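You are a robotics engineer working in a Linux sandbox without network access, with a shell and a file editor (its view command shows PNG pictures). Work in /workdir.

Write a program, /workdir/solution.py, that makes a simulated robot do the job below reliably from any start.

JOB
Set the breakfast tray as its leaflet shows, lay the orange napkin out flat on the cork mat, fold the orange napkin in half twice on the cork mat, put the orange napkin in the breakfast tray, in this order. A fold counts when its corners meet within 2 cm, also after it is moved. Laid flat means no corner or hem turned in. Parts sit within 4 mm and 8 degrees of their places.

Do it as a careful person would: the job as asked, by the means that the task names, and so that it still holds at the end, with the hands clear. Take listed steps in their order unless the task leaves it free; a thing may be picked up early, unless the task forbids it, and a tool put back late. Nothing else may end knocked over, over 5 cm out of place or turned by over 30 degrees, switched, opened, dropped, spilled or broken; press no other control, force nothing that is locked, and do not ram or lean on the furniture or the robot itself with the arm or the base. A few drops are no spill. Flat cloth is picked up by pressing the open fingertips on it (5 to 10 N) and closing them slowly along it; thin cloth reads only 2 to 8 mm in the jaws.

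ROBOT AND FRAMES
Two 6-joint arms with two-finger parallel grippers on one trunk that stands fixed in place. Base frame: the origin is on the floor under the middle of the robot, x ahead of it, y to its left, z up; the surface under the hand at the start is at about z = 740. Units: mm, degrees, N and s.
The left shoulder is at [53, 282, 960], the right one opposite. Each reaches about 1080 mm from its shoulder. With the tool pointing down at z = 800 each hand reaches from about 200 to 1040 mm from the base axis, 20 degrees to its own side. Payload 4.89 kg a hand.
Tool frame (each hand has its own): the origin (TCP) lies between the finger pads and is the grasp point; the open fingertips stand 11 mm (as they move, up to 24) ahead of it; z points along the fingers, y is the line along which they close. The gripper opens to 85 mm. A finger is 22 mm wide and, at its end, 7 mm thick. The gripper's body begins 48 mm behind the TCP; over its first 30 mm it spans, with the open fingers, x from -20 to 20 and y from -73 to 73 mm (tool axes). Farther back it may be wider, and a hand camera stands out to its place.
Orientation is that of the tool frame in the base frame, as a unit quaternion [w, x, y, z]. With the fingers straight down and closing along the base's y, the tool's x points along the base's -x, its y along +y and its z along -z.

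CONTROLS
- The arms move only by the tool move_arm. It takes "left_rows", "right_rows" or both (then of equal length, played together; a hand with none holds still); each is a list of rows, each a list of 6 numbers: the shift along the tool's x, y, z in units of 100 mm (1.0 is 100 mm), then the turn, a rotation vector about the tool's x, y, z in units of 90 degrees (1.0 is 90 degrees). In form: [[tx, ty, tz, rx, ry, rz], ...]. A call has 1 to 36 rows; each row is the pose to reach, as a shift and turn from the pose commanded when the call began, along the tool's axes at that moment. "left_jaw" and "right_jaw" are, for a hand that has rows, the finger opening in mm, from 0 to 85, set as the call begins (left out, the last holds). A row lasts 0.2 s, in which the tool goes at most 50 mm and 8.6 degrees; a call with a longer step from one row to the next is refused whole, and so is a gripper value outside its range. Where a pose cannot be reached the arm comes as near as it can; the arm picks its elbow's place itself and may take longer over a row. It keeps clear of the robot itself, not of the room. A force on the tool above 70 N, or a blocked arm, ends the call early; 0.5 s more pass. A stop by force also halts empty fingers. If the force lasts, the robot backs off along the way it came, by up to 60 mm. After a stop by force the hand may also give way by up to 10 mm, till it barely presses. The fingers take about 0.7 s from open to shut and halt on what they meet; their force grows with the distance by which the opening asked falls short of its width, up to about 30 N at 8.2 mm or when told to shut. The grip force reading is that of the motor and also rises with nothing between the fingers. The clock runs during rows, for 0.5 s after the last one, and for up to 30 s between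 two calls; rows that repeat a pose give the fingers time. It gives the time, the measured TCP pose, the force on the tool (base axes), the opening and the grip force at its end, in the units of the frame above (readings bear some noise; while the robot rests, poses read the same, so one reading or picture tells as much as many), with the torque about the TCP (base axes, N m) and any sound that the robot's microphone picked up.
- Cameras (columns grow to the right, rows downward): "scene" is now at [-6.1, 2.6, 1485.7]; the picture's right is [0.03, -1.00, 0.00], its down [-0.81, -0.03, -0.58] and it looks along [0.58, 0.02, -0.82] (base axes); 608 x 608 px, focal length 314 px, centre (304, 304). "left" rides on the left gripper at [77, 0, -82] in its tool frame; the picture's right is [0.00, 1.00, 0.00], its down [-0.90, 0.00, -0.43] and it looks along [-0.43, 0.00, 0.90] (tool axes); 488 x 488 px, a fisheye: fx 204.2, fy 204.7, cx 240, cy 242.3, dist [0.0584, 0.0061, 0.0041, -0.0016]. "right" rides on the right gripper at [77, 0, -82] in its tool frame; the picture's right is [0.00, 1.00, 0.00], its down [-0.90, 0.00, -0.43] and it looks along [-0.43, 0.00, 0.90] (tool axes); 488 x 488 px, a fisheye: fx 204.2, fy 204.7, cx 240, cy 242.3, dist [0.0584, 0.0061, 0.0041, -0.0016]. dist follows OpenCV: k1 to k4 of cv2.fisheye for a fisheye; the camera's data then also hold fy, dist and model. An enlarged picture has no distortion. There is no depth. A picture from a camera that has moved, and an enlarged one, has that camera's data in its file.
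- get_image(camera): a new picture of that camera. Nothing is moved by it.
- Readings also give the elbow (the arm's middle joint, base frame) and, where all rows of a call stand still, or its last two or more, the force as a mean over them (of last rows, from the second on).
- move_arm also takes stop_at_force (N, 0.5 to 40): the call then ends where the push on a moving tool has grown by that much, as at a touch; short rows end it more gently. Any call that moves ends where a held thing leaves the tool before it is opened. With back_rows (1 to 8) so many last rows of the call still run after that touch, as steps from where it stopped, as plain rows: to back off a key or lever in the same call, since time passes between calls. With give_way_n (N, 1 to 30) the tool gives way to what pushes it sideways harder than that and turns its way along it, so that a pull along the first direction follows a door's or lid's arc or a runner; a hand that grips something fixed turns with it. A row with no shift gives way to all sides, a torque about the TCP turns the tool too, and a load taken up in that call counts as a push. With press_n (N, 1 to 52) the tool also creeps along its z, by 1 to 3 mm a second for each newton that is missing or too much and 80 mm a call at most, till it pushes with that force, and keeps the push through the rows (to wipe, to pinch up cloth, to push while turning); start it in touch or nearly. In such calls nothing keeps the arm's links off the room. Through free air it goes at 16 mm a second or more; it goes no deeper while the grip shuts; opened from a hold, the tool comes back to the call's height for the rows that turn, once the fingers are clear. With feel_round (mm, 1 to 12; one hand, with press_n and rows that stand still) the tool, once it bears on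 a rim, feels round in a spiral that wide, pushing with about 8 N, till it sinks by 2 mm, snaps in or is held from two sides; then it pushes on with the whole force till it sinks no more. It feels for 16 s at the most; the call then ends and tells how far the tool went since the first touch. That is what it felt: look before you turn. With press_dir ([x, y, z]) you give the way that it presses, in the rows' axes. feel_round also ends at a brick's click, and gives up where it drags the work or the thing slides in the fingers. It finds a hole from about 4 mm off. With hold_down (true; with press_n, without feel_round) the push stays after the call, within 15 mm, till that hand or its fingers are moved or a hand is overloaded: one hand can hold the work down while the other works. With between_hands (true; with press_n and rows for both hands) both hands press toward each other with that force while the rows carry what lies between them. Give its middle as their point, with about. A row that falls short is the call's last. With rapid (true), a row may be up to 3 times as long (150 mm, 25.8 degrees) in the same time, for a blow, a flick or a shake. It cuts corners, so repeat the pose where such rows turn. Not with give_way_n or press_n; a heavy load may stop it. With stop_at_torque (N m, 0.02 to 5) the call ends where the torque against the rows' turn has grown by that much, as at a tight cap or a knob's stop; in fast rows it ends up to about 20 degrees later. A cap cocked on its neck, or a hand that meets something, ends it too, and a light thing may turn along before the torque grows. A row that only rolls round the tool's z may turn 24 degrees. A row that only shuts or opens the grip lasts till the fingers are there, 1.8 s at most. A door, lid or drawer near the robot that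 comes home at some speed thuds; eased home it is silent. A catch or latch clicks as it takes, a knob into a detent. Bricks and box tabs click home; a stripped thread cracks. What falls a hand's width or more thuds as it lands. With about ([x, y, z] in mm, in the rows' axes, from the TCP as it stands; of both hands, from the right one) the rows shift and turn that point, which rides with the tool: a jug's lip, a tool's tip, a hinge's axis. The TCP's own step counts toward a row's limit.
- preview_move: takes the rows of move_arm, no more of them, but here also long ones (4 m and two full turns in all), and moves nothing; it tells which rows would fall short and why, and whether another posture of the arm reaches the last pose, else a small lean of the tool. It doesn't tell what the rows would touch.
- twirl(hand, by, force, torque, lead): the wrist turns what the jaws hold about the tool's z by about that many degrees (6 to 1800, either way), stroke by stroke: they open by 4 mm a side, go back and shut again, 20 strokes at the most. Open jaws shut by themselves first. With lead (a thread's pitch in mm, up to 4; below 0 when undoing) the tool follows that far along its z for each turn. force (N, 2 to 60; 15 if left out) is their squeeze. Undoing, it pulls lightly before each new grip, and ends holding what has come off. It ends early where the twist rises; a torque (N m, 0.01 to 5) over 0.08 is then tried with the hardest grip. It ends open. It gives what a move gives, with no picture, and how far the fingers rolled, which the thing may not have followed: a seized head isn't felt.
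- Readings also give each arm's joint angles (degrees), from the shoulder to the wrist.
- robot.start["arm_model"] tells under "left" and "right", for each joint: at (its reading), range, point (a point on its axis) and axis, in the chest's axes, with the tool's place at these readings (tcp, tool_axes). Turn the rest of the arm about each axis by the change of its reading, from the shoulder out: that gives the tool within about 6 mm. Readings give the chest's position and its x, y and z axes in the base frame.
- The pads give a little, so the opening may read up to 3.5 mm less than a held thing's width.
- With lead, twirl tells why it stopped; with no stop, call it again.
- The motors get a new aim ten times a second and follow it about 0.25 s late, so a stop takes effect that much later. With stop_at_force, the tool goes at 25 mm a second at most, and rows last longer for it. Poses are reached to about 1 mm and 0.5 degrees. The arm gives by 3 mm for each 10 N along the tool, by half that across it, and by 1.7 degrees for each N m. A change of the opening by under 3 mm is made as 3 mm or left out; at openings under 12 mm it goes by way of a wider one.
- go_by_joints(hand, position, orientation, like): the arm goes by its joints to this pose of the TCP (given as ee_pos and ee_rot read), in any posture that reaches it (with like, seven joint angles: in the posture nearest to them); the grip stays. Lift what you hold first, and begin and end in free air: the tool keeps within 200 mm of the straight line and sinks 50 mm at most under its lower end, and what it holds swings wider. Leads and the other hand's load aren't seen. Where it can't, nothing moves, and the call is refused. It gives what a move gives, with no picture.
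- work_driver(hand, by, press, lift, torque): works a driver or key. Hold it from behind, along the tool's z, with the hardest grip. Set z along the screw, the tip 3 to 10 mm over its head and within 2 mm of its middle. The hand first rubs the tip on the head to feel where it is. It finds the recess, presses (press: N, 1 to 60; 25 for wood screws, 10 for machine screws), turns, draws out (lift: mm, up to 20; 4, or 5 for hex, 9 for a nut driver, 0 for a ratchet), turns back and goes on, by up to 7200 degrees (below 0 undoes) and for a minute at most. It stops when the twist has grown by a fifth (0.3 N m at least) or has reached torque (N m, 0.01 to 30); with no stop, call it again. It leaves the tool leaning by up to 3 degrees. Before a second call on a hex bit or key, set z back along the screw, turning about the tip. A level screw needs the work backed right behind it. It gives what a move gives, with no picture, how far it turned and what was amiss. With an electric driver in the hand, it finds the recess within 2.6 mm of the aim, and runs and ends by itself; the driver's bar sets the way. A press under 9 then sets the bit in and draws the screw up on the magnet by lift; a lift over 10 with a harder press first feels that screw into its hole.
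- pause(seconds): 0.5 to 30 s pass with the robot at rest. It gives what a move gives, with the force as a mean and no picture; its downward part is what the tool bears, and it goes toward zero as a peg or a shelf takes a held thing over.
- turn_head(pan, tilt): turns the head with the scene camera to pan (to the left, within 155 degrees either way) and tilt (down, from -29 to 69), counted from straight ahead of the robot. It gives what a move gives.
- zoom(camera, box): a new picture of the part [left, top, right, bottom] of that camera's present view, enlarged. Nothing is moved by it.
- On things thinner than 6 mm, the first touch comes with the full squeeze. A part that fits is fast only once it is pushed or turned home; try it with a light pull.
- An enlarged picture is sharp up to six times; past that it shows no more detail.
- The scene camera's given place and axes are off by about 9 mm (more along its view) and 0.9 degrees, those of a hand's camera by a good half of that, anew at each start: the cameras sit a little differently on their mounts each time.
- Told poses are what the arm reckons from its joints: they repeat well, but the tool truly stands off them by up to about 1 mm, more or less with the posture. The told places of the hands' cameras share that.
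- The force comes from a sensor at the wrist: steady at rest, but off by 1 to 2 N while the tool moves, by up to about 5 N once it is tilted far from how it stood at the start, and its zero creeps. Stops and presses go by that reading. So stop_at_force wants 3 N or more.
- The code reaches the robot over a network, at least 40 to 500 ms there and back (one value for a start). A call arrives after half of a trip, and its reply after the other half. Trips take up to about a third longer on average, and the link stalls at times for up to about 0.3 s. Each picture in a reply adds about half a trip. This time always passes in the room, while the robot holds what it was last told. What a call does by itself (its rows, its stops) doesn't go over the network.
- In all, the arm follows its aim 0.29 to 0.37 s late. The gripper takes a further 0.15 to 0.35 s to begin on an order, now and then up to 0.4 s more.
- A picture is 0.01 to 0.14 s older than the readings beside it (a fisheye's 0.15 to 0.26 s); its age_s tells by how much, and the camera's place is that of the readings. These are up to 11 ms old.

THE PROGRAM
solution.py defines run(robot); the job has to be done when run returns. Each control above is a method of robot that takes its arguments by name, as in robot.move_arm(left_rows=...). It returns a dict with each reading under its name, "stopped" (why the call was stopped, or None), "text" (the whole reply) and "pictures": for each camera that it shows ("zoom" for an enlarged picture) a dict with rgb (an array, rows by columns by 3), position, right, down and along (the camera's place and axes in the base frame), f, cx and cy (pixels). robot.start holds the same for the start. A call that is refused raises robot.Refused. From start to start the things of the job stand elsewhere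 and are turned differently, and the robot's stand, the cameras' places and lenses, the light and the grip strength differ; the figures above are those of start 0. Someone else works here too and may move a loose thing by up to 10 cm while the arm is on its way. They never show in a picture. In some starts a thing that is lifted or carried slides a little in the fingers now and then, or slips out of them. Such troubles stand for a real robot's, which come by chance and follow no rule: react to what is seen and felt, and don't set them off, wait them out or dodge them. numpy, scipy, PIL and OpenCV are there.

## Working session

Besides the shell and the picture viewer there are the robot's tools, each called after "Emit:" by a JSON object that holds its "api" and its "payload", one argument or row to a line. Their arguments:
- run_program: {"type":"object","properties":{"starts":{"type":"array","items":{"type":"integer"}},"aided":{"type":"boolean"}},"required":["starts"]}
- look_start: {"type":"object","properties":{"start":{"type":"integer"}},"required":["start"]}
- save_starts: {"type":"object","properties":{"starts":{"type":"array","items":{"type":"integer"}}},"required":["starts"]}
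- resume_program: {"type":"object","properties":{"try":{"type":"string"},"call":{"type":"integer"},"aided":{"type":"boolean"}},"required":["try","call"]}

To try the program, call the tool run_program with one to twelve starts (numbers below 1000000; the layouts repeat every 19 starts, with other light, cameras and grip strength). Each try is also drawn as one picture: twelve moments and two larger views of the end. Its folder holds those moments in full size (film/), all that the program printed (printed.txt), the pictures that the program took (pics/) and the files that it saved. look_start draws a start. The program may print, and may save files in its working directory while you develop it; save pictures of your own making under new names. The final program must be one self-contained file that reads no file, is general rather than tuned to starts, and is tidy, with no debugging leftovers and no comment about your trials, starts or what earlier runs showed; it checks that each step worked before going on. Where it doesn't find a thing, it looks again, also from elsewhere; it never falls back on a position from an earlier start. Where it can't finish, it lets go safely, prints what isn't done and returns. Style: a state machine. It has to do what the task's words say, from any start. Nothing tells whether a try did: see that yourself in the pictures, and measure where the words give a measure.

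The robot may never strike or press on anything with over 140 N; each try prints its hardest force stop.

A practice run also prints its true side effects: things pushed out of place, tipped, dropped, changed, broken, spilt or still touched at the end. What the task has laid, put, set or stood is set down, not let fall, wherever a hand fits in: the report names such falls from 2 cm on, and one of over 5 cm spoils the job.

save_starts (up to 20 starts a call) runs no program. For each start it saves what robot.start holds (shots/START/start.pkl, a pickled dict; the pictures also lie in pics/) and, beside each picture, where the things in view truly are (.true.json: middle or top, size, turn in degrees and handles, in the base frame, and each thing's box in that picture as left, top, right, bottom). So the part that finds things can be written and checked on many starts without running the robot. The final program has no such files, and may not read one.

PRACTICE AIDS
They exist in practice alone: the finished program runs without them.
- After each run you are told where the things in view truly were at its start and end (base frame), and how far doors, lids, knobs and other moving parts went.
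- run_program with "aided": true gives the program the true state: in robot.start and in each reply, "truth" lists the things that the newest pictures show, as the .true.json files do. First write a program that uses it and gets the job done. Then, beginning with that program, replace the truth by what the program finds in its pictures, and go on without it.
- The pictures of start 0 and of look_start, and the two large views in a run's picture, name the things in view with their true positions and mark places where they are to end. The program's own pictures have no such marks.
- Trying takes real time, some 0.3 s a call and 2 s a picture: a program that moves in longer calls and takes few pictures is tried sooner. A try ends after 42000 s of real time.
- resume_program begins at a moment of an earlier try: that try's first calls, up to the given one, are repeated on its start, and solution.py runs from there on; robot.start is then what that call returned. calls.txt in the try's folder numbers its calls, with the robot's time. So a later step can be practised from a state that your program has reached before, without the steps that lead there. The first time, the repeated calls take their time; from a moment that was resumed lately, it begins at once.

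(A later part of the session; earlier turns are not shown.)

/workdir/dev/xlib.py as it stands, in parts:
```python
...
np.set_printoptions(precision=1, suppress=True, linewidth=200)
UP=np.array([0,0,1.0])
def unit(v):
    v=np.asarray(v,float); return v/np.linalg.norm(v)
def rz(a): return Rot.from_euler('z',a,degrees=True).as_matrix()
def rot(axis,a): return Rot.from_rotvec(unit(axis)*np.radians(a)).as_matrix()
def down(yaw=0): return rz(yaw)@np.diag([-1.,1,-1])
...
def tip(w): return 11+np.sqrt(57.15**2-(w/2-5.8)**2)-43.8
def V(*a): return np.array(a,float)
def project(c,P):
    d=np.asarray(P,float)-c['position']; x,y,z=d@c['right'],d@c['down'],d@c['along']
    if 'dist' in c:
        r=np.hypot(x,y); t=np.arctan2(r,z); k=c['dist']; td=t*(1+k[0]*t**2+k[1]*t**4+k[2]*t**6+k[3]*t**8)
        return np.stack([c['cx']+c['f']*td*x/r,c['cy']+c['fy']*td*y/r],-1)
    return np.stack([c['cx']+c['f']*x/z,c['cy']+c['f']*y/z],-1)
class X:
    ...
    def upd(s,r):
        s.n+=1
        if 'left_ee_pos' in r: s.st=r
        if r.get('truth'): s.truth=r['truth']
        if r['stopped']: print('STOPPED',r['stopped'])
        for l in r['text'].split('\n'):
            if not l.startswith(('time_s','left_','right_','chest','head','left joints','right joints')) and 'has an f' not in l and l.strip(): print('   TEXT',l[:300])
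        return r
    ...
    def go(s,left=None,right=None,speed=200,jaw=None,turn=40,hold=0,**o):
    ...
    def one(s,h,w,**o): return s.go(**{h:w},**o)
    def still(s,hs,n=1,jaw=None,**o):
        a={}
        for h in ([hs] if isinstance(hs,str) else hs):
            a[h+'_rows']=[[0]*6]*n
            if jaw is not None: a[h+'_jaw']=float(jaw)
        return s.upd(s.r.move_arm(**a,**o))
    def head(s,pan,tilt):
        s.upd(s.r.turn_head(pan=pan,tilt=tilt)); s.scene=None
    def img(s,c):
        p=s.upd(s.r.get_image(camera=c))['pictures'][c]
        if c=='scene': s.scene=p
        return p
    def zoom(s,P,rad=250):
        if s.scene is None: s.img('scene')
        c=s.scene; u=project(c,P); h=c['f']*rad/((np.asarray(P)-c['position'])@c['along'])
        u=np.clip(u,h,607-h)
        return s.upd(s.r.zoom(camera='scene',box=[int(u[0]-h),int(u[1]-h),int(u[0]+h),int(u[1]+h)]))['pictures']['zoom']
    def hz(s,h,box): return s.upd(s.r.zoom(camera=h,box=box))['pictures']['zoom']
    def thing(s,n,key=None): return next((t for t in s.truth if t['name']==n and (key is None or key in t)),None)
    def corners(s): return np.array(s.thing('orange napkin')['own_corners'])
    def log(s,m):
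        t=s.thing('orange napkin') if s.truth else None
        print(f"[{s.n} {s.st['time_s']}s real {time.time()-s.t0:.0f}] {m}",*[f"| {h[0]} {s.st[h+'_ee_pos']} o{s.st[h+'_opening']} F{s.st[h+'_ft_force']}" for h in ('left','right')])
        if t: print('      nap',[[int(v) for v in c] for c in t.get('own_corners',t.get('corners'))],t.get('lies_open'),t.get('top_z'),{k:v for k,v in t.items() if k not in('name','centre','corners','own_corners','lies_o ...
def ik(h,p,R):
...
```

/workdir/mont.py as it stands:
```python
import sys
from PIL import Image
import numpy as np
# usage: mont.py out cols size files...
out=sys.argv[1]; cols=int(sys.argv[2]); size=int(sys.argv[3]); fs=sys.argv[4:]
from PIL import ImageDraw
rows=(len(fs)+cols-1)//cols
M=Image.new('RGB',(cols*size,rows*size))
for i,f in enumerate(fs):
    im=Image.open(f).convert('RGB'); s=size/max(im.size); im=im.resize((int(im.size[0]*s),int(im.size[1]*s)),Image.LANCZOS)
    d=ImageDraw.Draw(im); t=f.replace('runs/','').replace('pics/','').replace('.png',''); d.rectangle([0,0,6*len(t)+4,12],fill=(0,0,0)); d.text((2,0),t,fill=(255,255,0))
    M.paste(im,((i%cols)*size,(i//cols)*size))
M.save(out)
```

View /workdir/pics/m.png

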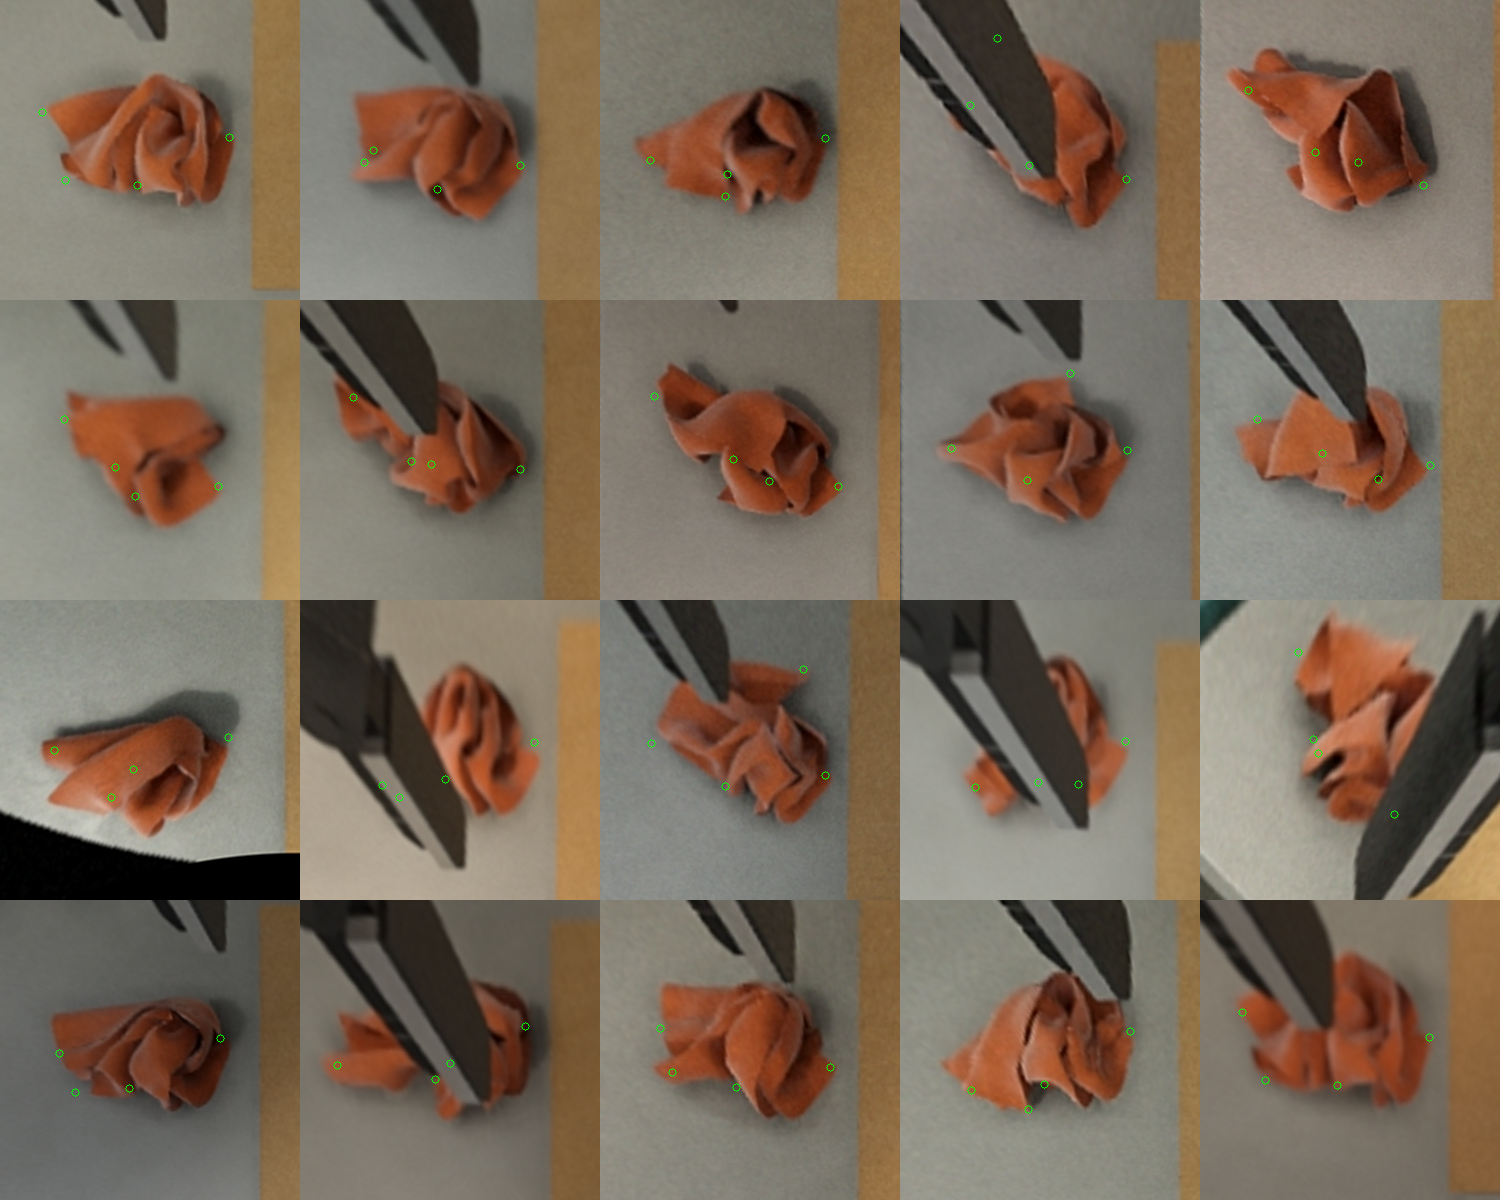

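```bash
cd /workdir; sed -i "s/and 'has an f' not in l and l.strip()/and 'has an f' not in l and l.strip() and l.strip()!='taken'/" dev/xlib.py
cat >> dev/xlib.py <<'EOF'
def yaw_for(close,near=0):
    a=np.degrees(np.arctan2(close[1],close[0]))-90
    return (a-near+90)%180-90+near
def pinch(x,G,w=36,press=6,z=740):
    x.go(**{h:(V(p[0],p[1],z+tip(w)+60),R) for h,(p,R) in G.items()},jaw=w)
    x.go(**{h:(V(p[0],p[1],z+tip(w)+3),R) for h,(p,R) in G.items()},speed=120); x.log('down')
    x.still(list(G),3,press_n=press); x.log('pressed')
    x.still(list(G),5,jaw=0,press_n=press); x.log('closed')
EOF
cat > dev/e2.py <<'EOF'
def run(robot):
    x=X(robot)
    nap=x.thing('orange napkin'); c=V(*nap['centre']); mat=V(*x.thing('cork mat')['top'])
    var={728:0,658:1,702:2}[int(c[0])]
    x.head(10,40); x.img('scene')
    C=x.corners(); d=c-C[1]; d[2]=0; d=unit(d)
    close=d if var!=1 else np.cross(UP,d)
    p=C[1]+d*(8,14,14)[var]; y=yaw_for(close)
    x.go(right=(V(500,-350,1050),down()),left=(V(p[0],p[1],900),down(y)))
    pinch(x,{'left':(p,down(y))})
    x.zoom(p,90)
    H=V(mat[0]-60,mat[1]+100,1210)
    x.go(left=[(V(p[0],p[1],900),down(y)),(H,down())],speed=240); x.log('lift')
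    x.zoom(H-V(0,0,230),250); x.hz('left',[160,200,320,360]); x.log('pic')
    for a in (45,90):
        x.go(left=(H,down(a)),hold=2); x.zoom(H-V(0,0,230),250); x.log('turn')
EOF
./mk xlib.py e2.py
```

```text
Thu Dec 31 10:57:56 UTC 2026
```

Emit:
{"api": "run_program", "payload": {
  "starts": [0,4,17],
  "aided": true
}}

```text
start 0: the program ran to its end; ended at 20 s after 15 calls; force stops 0; side effects: bt napkin is still touched; picture: runs/004_start0/film.png
truly, at the start (base frame, mm): egg cup middle [620.0, -327.0, 763.0], turned -99.0 degrees; boiled egg middle [646.0, -480.0, 767.0], turned 27.0 degrees; salt pot middle [620.0, -168.0, 768.0], turned 9.0 degrees; pepper pot middle [616.0, -104.0, 768.0], turned 99.0 degrees; little jam jar middle [578.0, -243.0, 762.0], turned 9.0 degrees; orange napkin middle [728.0, 420.0, 760.0], its own corners [[690.0, 433.0, 743.0], [741.0, 335.0, 743.0], [768.0, 535.0, 752.0], [696.0, 510.0, 740.0]], 22% lying open; cork mat top [763.0, 125.0, 743.0], turned -90.0 degrees; breakfast tray top [788.0, -220.0, 746.0], turned -90.0 degrees; egg ring middle [606.0, -402.0, 746.0], turned -90.0 degrees; breakfast tray middle [788.0, -260.0, 752.0], turned -90.0 degrees
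truly, at the end (base frame, mm): egg cup middle [620.0, -327.0, 763.0], turned -99.0 degrees; boiled egg middle [646.0, -480.0, 767.0], turned 27.0 degrees; salt pot middle [620.0, -168.0, 768.0], turned 9.0 degrees; pepper pot middle [616.0, -104.0, 768.0], turned 99.0 degrees; little jam jar middle [578.0, -243.0, 762.0], turned 9.0 degrees; orange napkin middle [700.0, 233.0, 1090.0], its own corners [[708.0, 162.0, 1004.0], [733.0, 208.0, 1091.0], [655.0, 292.0, 1008.0], [695.0, 292.0, 948.0]], 14% lying open; cork mat top [763.0, 125.0, 743.0], turned -90.0 degrees; breakfast tray top [788.0, -220.0, 746.0], turned -90.0 degrees; egg ring middle [606.0, -402.0, 746.0], turned -90.0 degrees; breakfast tray middle [788.0, -260.0, 752.0], turned -90.0 degrees
[5 6.9s real 20] down | l [739.7, 343.6, 766.3] o36.3 F[-0.9, 0.3, 1.5] | r [499.7, -350.0, 1050.1] o85.3 F[-0.2, 0.1, -0.3]
      nap [[687, 433, 743], [740, 334, 741], [766, 528, 760], [696, 510, 741]] 0.22 794.0 {}
[6 8.3s real 32] pressed | l [739.8, 343.4, 765.7] o36.3 F[-1.6, 0.0, 6.5] | r [499.6, -350.0, 1050.1] o85.3 F[-0.2, 0.1, 0.0]
      nap [[687, 433, 743], [740, 334, 741], [764, 527, 762], [696, 510, 741]] 0.21 793.0 {}
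[7 10.8s real 57] closed | l [740.4, 342.5, 766.9] o2.1 F[0.5, 0.5, 6.3] | r [499.6, -350.0, 1050.1] o85.3 F[-0.2, 0.0, -0.1]
      nap [[677, 421, 743], [745, 323, 741], [776, 516, 763], [698, 509, 741]] 0.23 792.0 {}
[9 14.0s real 88] lift | l [702.4, 225.8, 1206.7] o2.1 F[-0.1, 0.2, -0.9] | r [499.9, -350.0, 1050.0] o85.3 F[0.2, 0.1, 0.0]
      nap [[634, 228, 1002], [682, 195, 1089], [772, 253, 1002], [765, 205, 944]] 0.15 1195.0 {}
[11 14.0s real 96] pic | l [702.4, 225.8, 1206.7] o2.1 F[-0.1, 0.2, -0.9] | r [499.9, -350.0, 1050.0] o85.3 F[0.2, 0.1, 0.0]
      nap [[641, 210, 1002], [687, 191, 1089], [762, 284, 1006], [763, 244, 943]] 0.14 1195.0 {}
[13 17.1s real 118] turn | l [703.3, 224.7, 1209.9] o2.1 F[-0.3, 0.1, -0.6] | r [499.8, -349.9, 1050.1] o85.3 F[-0.1, 0.4, -0.1]
      nap [[663, 176, 1004], [714, 191, 1091], [716, 307, 1009], [745, 280, 948]] 0.15 1198.0 {}
[15 20.0s real 146] turn | l [703.1, 225.0, 1210.2] o2.1 F[-0.5, 0.4, -0.9] | r [499.8, -349.9, 1050.1] o85.3 F[0.3, 0.5, 0.3]
      nap [[709, 163, 1004], [733, 208, 1091], [660, 294, 1008], [701, 294, 948]] 0.14 1198.0 {}

start 4: the program ran to its end; ended at 26 s after 15 calls; force stops 0; side effects: bt napkin is still touched; picture: runs/004_start4/film.png
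truly, at the start (base frame, mm): egg cup middle [506.0, -329.0, 763.0], turned -80.0 degrees; boiled egg middle [517.0, -405.0, 771.0], turned -71.0 degrees; salt pot middle [478.0, -104.0, 768.0], turned 72.0 degrees; pepper pot middle [605.0, -482.0, 768.0], turned 123.0 degrees; little jam jar middle [509.0, -222.0, 762.0], turned -91.0 degrees; orange napkin middle [658.0, 467.0, 762.0], its own corners [[655.0, 504.0, 741.0], [620.0, 389.0, 741.0], [645.0, 458.0, 795.0], [721.0, 575.0, 741.0]], 23% lying open; cork mat top [663.0, 125.0, 743.0], turned -90.0 degrees; breakfast tray top [688.0, -220.0, 746.0], turned -90.0 degrees; egg ring middle [517.0, -405.0, 746.0], turned -71.0 degrees; breakfast tray middle [688.0, -260.0, 752.0], turned -90.0 degrees
truly, at the end (base frame, mm): egg cup middle [506.0, -329.0, 763.0], turned -80.0 degrees; boiled egg middle [517.0, -405.0, 771.0], turned -71.0 degrees; salt pot middle [478.0, -104.0, 768.0], turned 72.0 degrees; pepper pot middle [605.0, -482.0, 768.0], turned 123.0 degrees; little jam jar middle [509.0, -222.0, 762.0], turned -91.0 degrees; orange napkin middle [603.0, 240.0, 1070.0], its own corners [[592.0, 222.0, 952.0], [582.0, 192.0, 1116.0], [612.0, 207.0, 1025.0], [628.0, 270.0, 913.0]], 13% lying open; cork mat top [663.0, 125.0, 743.0], turned -90.0 degrees; breakfast tray top [688.0, -220.0, 746.0], turned -90.0 degrees; egg ring middle [517.0, -405.0, 746.0], turned -71.0 degrees; breakfast tray middle [688.0, -260.0, 752.0], turned -90.0 degrees
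[5 8.4s real 25] down | l [626.8, 401.9, 767.2] o36.4 F[-0.3, 0.3, 7.4] | r [500.1, -349.9, 1049.9] o85.1 F[0.1, 0.6, 0.2]
      nap [[654, 504, 741], [623, 386, 740], [639, 463, 790], [718, 578, 741]] 0.23 806.0 {}
[6 10.0s real 38] pressed | l [626.7, 401.8, 767.3] o36.4 F[0.1, 0.1, 5.9] | r [500.1, -349.8, 1049.9] o85.1 F[-0.2, 0.2, 0.1]
      nap [[654, 504, 741], [623, 386, 740], [639, 463, 790], [718, 578, 741]] 0.23 805.0 {}
[7 14.0s real 78] closed | l [627.1, 401.7, 769.2] o2.0 F[1.4, 0.7, 5.9] | r [500.1, -349.8, 1049.9] o85.1 F[0.1, 0.3, 0.1]
      nap [[648, 504, 741], [614, 385, 740], [649, 486, 792], [718, 578, 741]] 0.22 799.0 {}
[9 17.9s real 119] lift | l [600.4, 225.7, 1208.1] o2.0 F[0.8, 0.6, -0.4] | r [500.3, -349.7, 1049.9] o85.1 F[0.3, 0.0, -0.1]
      nap [[601, 225, 952], [571, 249, 1115], [587, 211, 1026], [644, 212, 914]] 0.13 1194.0 {}
[11 17.9s real 130] pic | l [600.4, 225.7, 1208.1] o2.0 F[0.8, 0.6, -0.4] | r [500.3, -349.7, 1049.9] o85.1 F[0.3, 0.0, -0.1]
      nap [[599, 236, 952], [569, 250, 1116], [586, 215, 1026], [650, 216, 914]] 0.13 1194.0 {}
[13 21.6s real 161] turn | l [603.6, 224.9, 1209.9] o2.0 F[0.0, 0.1, 0.0] | r [500.2, -349.8, 1049.9] o85.1 F[0.2, -0.3, 0.0]
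      nap [[597, 229, 953], [566, 220, 1116], [602, 206, 1026], [645, 252, 914]] 0.13 1196.0 {}
[15 24.8s real 188] turn | l [602.4, 224.9, 1209.7] o2.0 F[0.0, 0.4, -0.2] | r [500.2, -349.8, 1049.9] o85.1 F[0.1, 0.1, -0.1]
      nap [[591, 222, 952], [582, 192, 1116], [611, 207, 1025], [624, 270, 913]] 0.13 1196.0 {}

start 17: the program ran to its end; ended at 19 s after 15 calls; force stops 0; side effects: none; picture: runs/004_start17/film.png
truly, at the start (base frame, mm): egg cup middle [545.0, -356.0, 763.0], turned -94.0 degrees; boiled egg middle [584.0, -555.0, 767.0], turned 112.0 degrees; salt pot middle [558.0, -161.0, 768.0], turned 160.0 degrees; pepper pot middle [528.0, -221.0, 768.0], turned -87.0 degrees; little jam jar middle [541.0, -290.0, 762.0], turned -92.0 degrees; orange napkin middle [702.0, 375.0, 759.0], its own corners [[662.0, 389.0, 741.0], [683.0, 289.0, 742.0], [725.0, 470.0, 754.0], [678.0, 458.0, 741.0]], 22% lying open; cork mat top [713.0, 75.0, 743.0], turned -90.0 degrees; breakfast tray top [738.0, -270.0, 746.0], turned -90.0 degrees; egg ring middle [556.0, -452.0, 746.0], turned -90.0 degrees; breakfast tray middle [738.0, -310.0, 752.0], turned -90.0 degrees
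truly, at the end (base frame, mm): egg cup middle [545.0, -356.0, 763.0], turned -94.0 degrees; boiled egg middle [584.0, -555.0, 767.0], turned 112.0 degrees; salt pot middle [558.0, -161.0, 768.0], turned 160.0 degrees; pepper pot middle [528.0, -221.0, 768.0], turned -87.0 degrees; little jam jar middle [541.0, -290.0, 762.0], turned -92.0 degrees; orange napkin middle [700.0, 364.0, 756.0], its own corners [[659.0, 388.0, 742.0], [681.0, 279.0, 750.0], [729.0, 458.0, 751.0], [658.0, 458.0, 741.0]], 24% lying open; cork mat top [713.0, 75.0, 743.0], turned -90.0 degrees; breakfast tray top [738.0, -270.0, 746.0], turned -90.0 degrees; egg ring middle [556.0, -452.0, 746.0], turned -90.0 degrees; breakfast tray middle [738.0, -310.0, 752.0], turned -90.0 degrees
[5 7.3s real 22] down | l [686.2, 302.5, 766.8] o36.0 F[0.0, -0.3, 1.2] | r [499.8, -350.0, 1050.1] o85.2 F[0.3, -0.1, 0.3]
      nap [[662, 389, 741], [683, 289, 742], [727, 468, 751], [678, 458, 741]] 0.23 793.0 {}
[6 8.8s real 34] pressed | l [686.4, 302.6, 766.1] o36.0 F[-0.7, -0.4, 4.8] | r [499.8, -350.0, 1050.1] o85.2 F[-0.1, 0.2, 0.3]
      nap [[662, 390, 741], [683, 289, 744], [727, 467, 751], [678, 458, 741]] 0.23 792.0 {}
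[7 11.2s real 59] closed | l [686.6, 303.4, 766.5] o0.0 F[0.7, 0.5, 4.6] | r [499.8, -349.9, 1050.1] o85.2 F[0.4, 0.2, 0.3]
      nap [[660, 387, 742], [684, 280, 750], [729, 458, 751], [658, 458, 741]] 0.24 791.0 {}
STOPPED stopped in row 3 (left hand): the held thing left the tool; the commanded pose is now the measured one
   TEXT stopped in row 3 (left hand): the held thing left the tool; the commanded pose is now the measured one
[9 12.8s real 71] lift | l [686.7, 302.3, 876.8] o0.0 F[-0.4, -0.1, -0.3] | r [500.0, -349.8, 1050.0] o85.2 F[0.3, 0.2, -0.3]
      nap [[659, 388, 742], [681, 279, 750], [729, 458, 751], [658, 458, 741]] 0.24 791.0 {}
[11 12.8s real 75] pic | l [686.7, 302.3, 876.8] o0.0 F[-0.4, -0.1, -0.3] | r [500.0, -349.8, 1050.0] o85.2 F[0.3, 0.2, -0.3]
      nap [[659, 388, 742], [681, 279, 750], [729, 458, 751], [658, 458, 741]] 0.24 791.0 {}
[13 16.4s real 84] turn | l [652.3, 175.7, 1211.0] o0.0 F[-0.4, 0.0, -0.3] | r [499.8, -349.9, 1050.0] o85.2 F[0.1, 0.5, 0.0]
      nap [[659, 388, 742], [681, 279, 750], [729, 458, 751], [658, 458, 741]] 0.24 791.0 {}
[15 19.1s real 94] turn | l [653.1, 174.4, 1210.0] o0.0 F[-0.2, -0.3, -0.1] | r [499.9, -349.9, 1050.0] o85.2 F[0.2, 0.5, 0.1]
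      nap [[659, 388, 742], [681, 279, 750], [729, 458, 751], [658, 458, 741]] 0.24 791.0 {}
```

```bash
cd /workdir; ls runs; python3 mont.py pics/m.png 5 400 runs/00[456]*/pics/*zoom.png
```

```text
002_start0
003_start0
004_start0
004_start17
004_start4
```

View /workdir/pics/m.png

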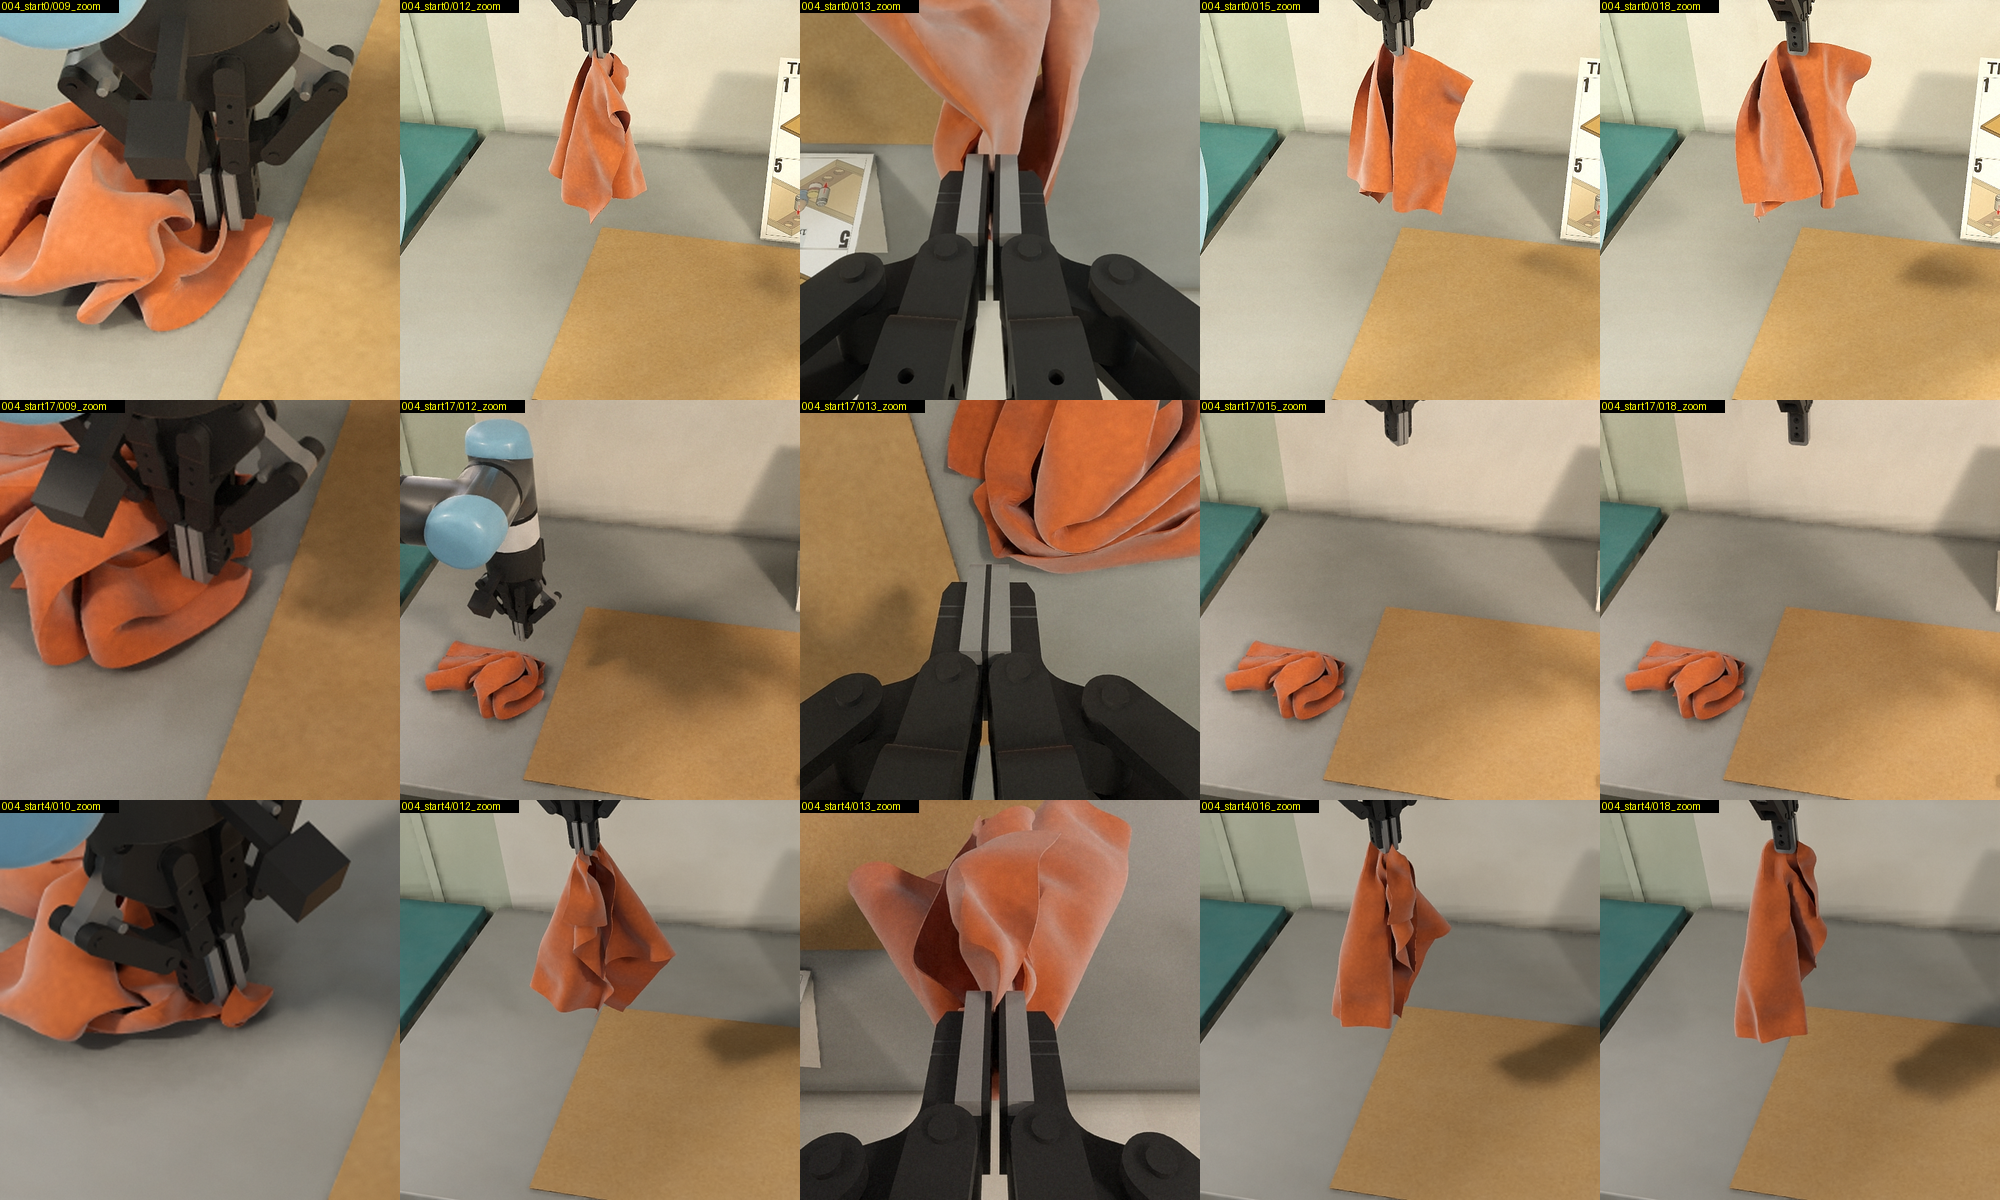

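```bash
cd /workdir
cd dev; python3 - <<'EOF'
s=open('xlib.py').read()
s=s.replace("UP=np.array([0,0,1.0])","""UP=np.array([0,0,1.0])
import builtins
def print(*a):
    if __name__ in ('xlib',): return builtins.print(*a)
    with open('log.txt','a') as f: builtins.print(*a,file=f)""")
s+='''
def topview(c,ctr,half=400,z=744):
    g=np.arange(half,-half,-1.); P=np.stack(np.broadcast_arrays(ctr[0]+g[:,None],ctr[1]+g[None,:],float(z)),-1)
    u=project(c,P).astype('float32'); return cv2.remap(c['rgb'],u[...,0],u[...,1],cv2.INTER_LINEAR),P
def napmask(im):
    f=cv2.GaussianBlur(im,(0,0),1).astype(float)+1; r,g,b=f[...,0],f[...,1],f[...,2]
    m=((r>1.25*g)&((g-b)<0.40*(r-b))&(r>40)).astype('uint8')
    m=cv2.morphologyEx(m,cv2.MORPH_CLOSE,np.ones((5,5)))
    n,l,st,_=cv2.connectedComponentsWithStats(m); return l==1+np.argmax(st[1:,4])
def tipdir(x,pic,ctr,frm):
    im,P=topview(pic,ctr); Q=P[napmask(im)]; t=Q[np.argmax(np.linalg.norm((Q-frm)[:,:2],axis=1))]
    return t,unit(Q[np.linalg.norm(Q-t,axis=1)<35].mean(0)-t)
'''
open('xlib.py','w').write(s)
EOF
cat > e3.py <<'EOF'
def run(robot):
    x=X(robot)
    nap=x.thing('orange napkin'); c=V(*nap['centre']); mat=V(*x.thing('cork mat')['top'])
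    var={728:0,657:1,789:2,658:3,692:4,739:5,715:6,660:7}[int(c[0])]
    across,depth,w=[(0,8,36),(1,15,40),(0,15,40),(1,22,50),(0,8,36),(1,15,40),(0,15,40),(1,22,50)][var]
    print('variant',across,depth,w)
    x.head(12,42)
    x.go(right=(V(500,-350,1050),down()),left=(V(c[0],c[1]+50,860),down()),jaw=45)
    x.go(left=(V(c[0],c[1]+50,772),down()),speed=120); x.still('left',1,jaw=0); x.log('grab')
    A=V(mat[0]-40,mat[1]+40,0)
    x.go(left=[(V(c[0],c[1],950),down()),(A+UP*1180,down())],speed=240); x.log('lift')
    L=1180-x.corners()[:,2].min()
    x.go(left=[(A+UP*(743+L-10),down()),(A+V(0,L+10,785),down())],speed=200); x.log('laid')
    x.still('left',1,jaw=45)
    x.go(left=[(A+V(0,L+10,880),down()),(V(520,520,1000),down())],speed=240); x.log('away')
    pic=x.zoom(A+V(0,150,745),280); t,d=tipdir(x,pic,A+V(0,150,0),A+V(0,L+10,743))
    C=x.corners(); k=C[np.argmin(np.linalg.norm(C-t,axis=1))]; print('tip',t,d,k)
    close=np.cross(UP,d) if across else d
    p=k+d*depth; y=yaw_for(close,20)
    pinch(x,{'left':(p,down(y))},w=w,press=7,z=743)
    x.zoom(p,70)
    H=A+V(0,-30,1220)
    x.go(left=[(V(p[0],p[1],900),down(y)),(H,down(y))],speed=240); x.log('lift')
    x.zoom(H-V(0,0,230),250); x.log('pic')
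    x.go(left=[(A+V(0,-30,1150),down(y)),(A+V(0,390,785),down(y))],speed=200); x.log('laid')
    x.zoom(A+V(0,180,745),280)
EOF
../mk xlib.py e3.py
```

```text
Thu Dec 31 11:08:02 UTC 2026
```

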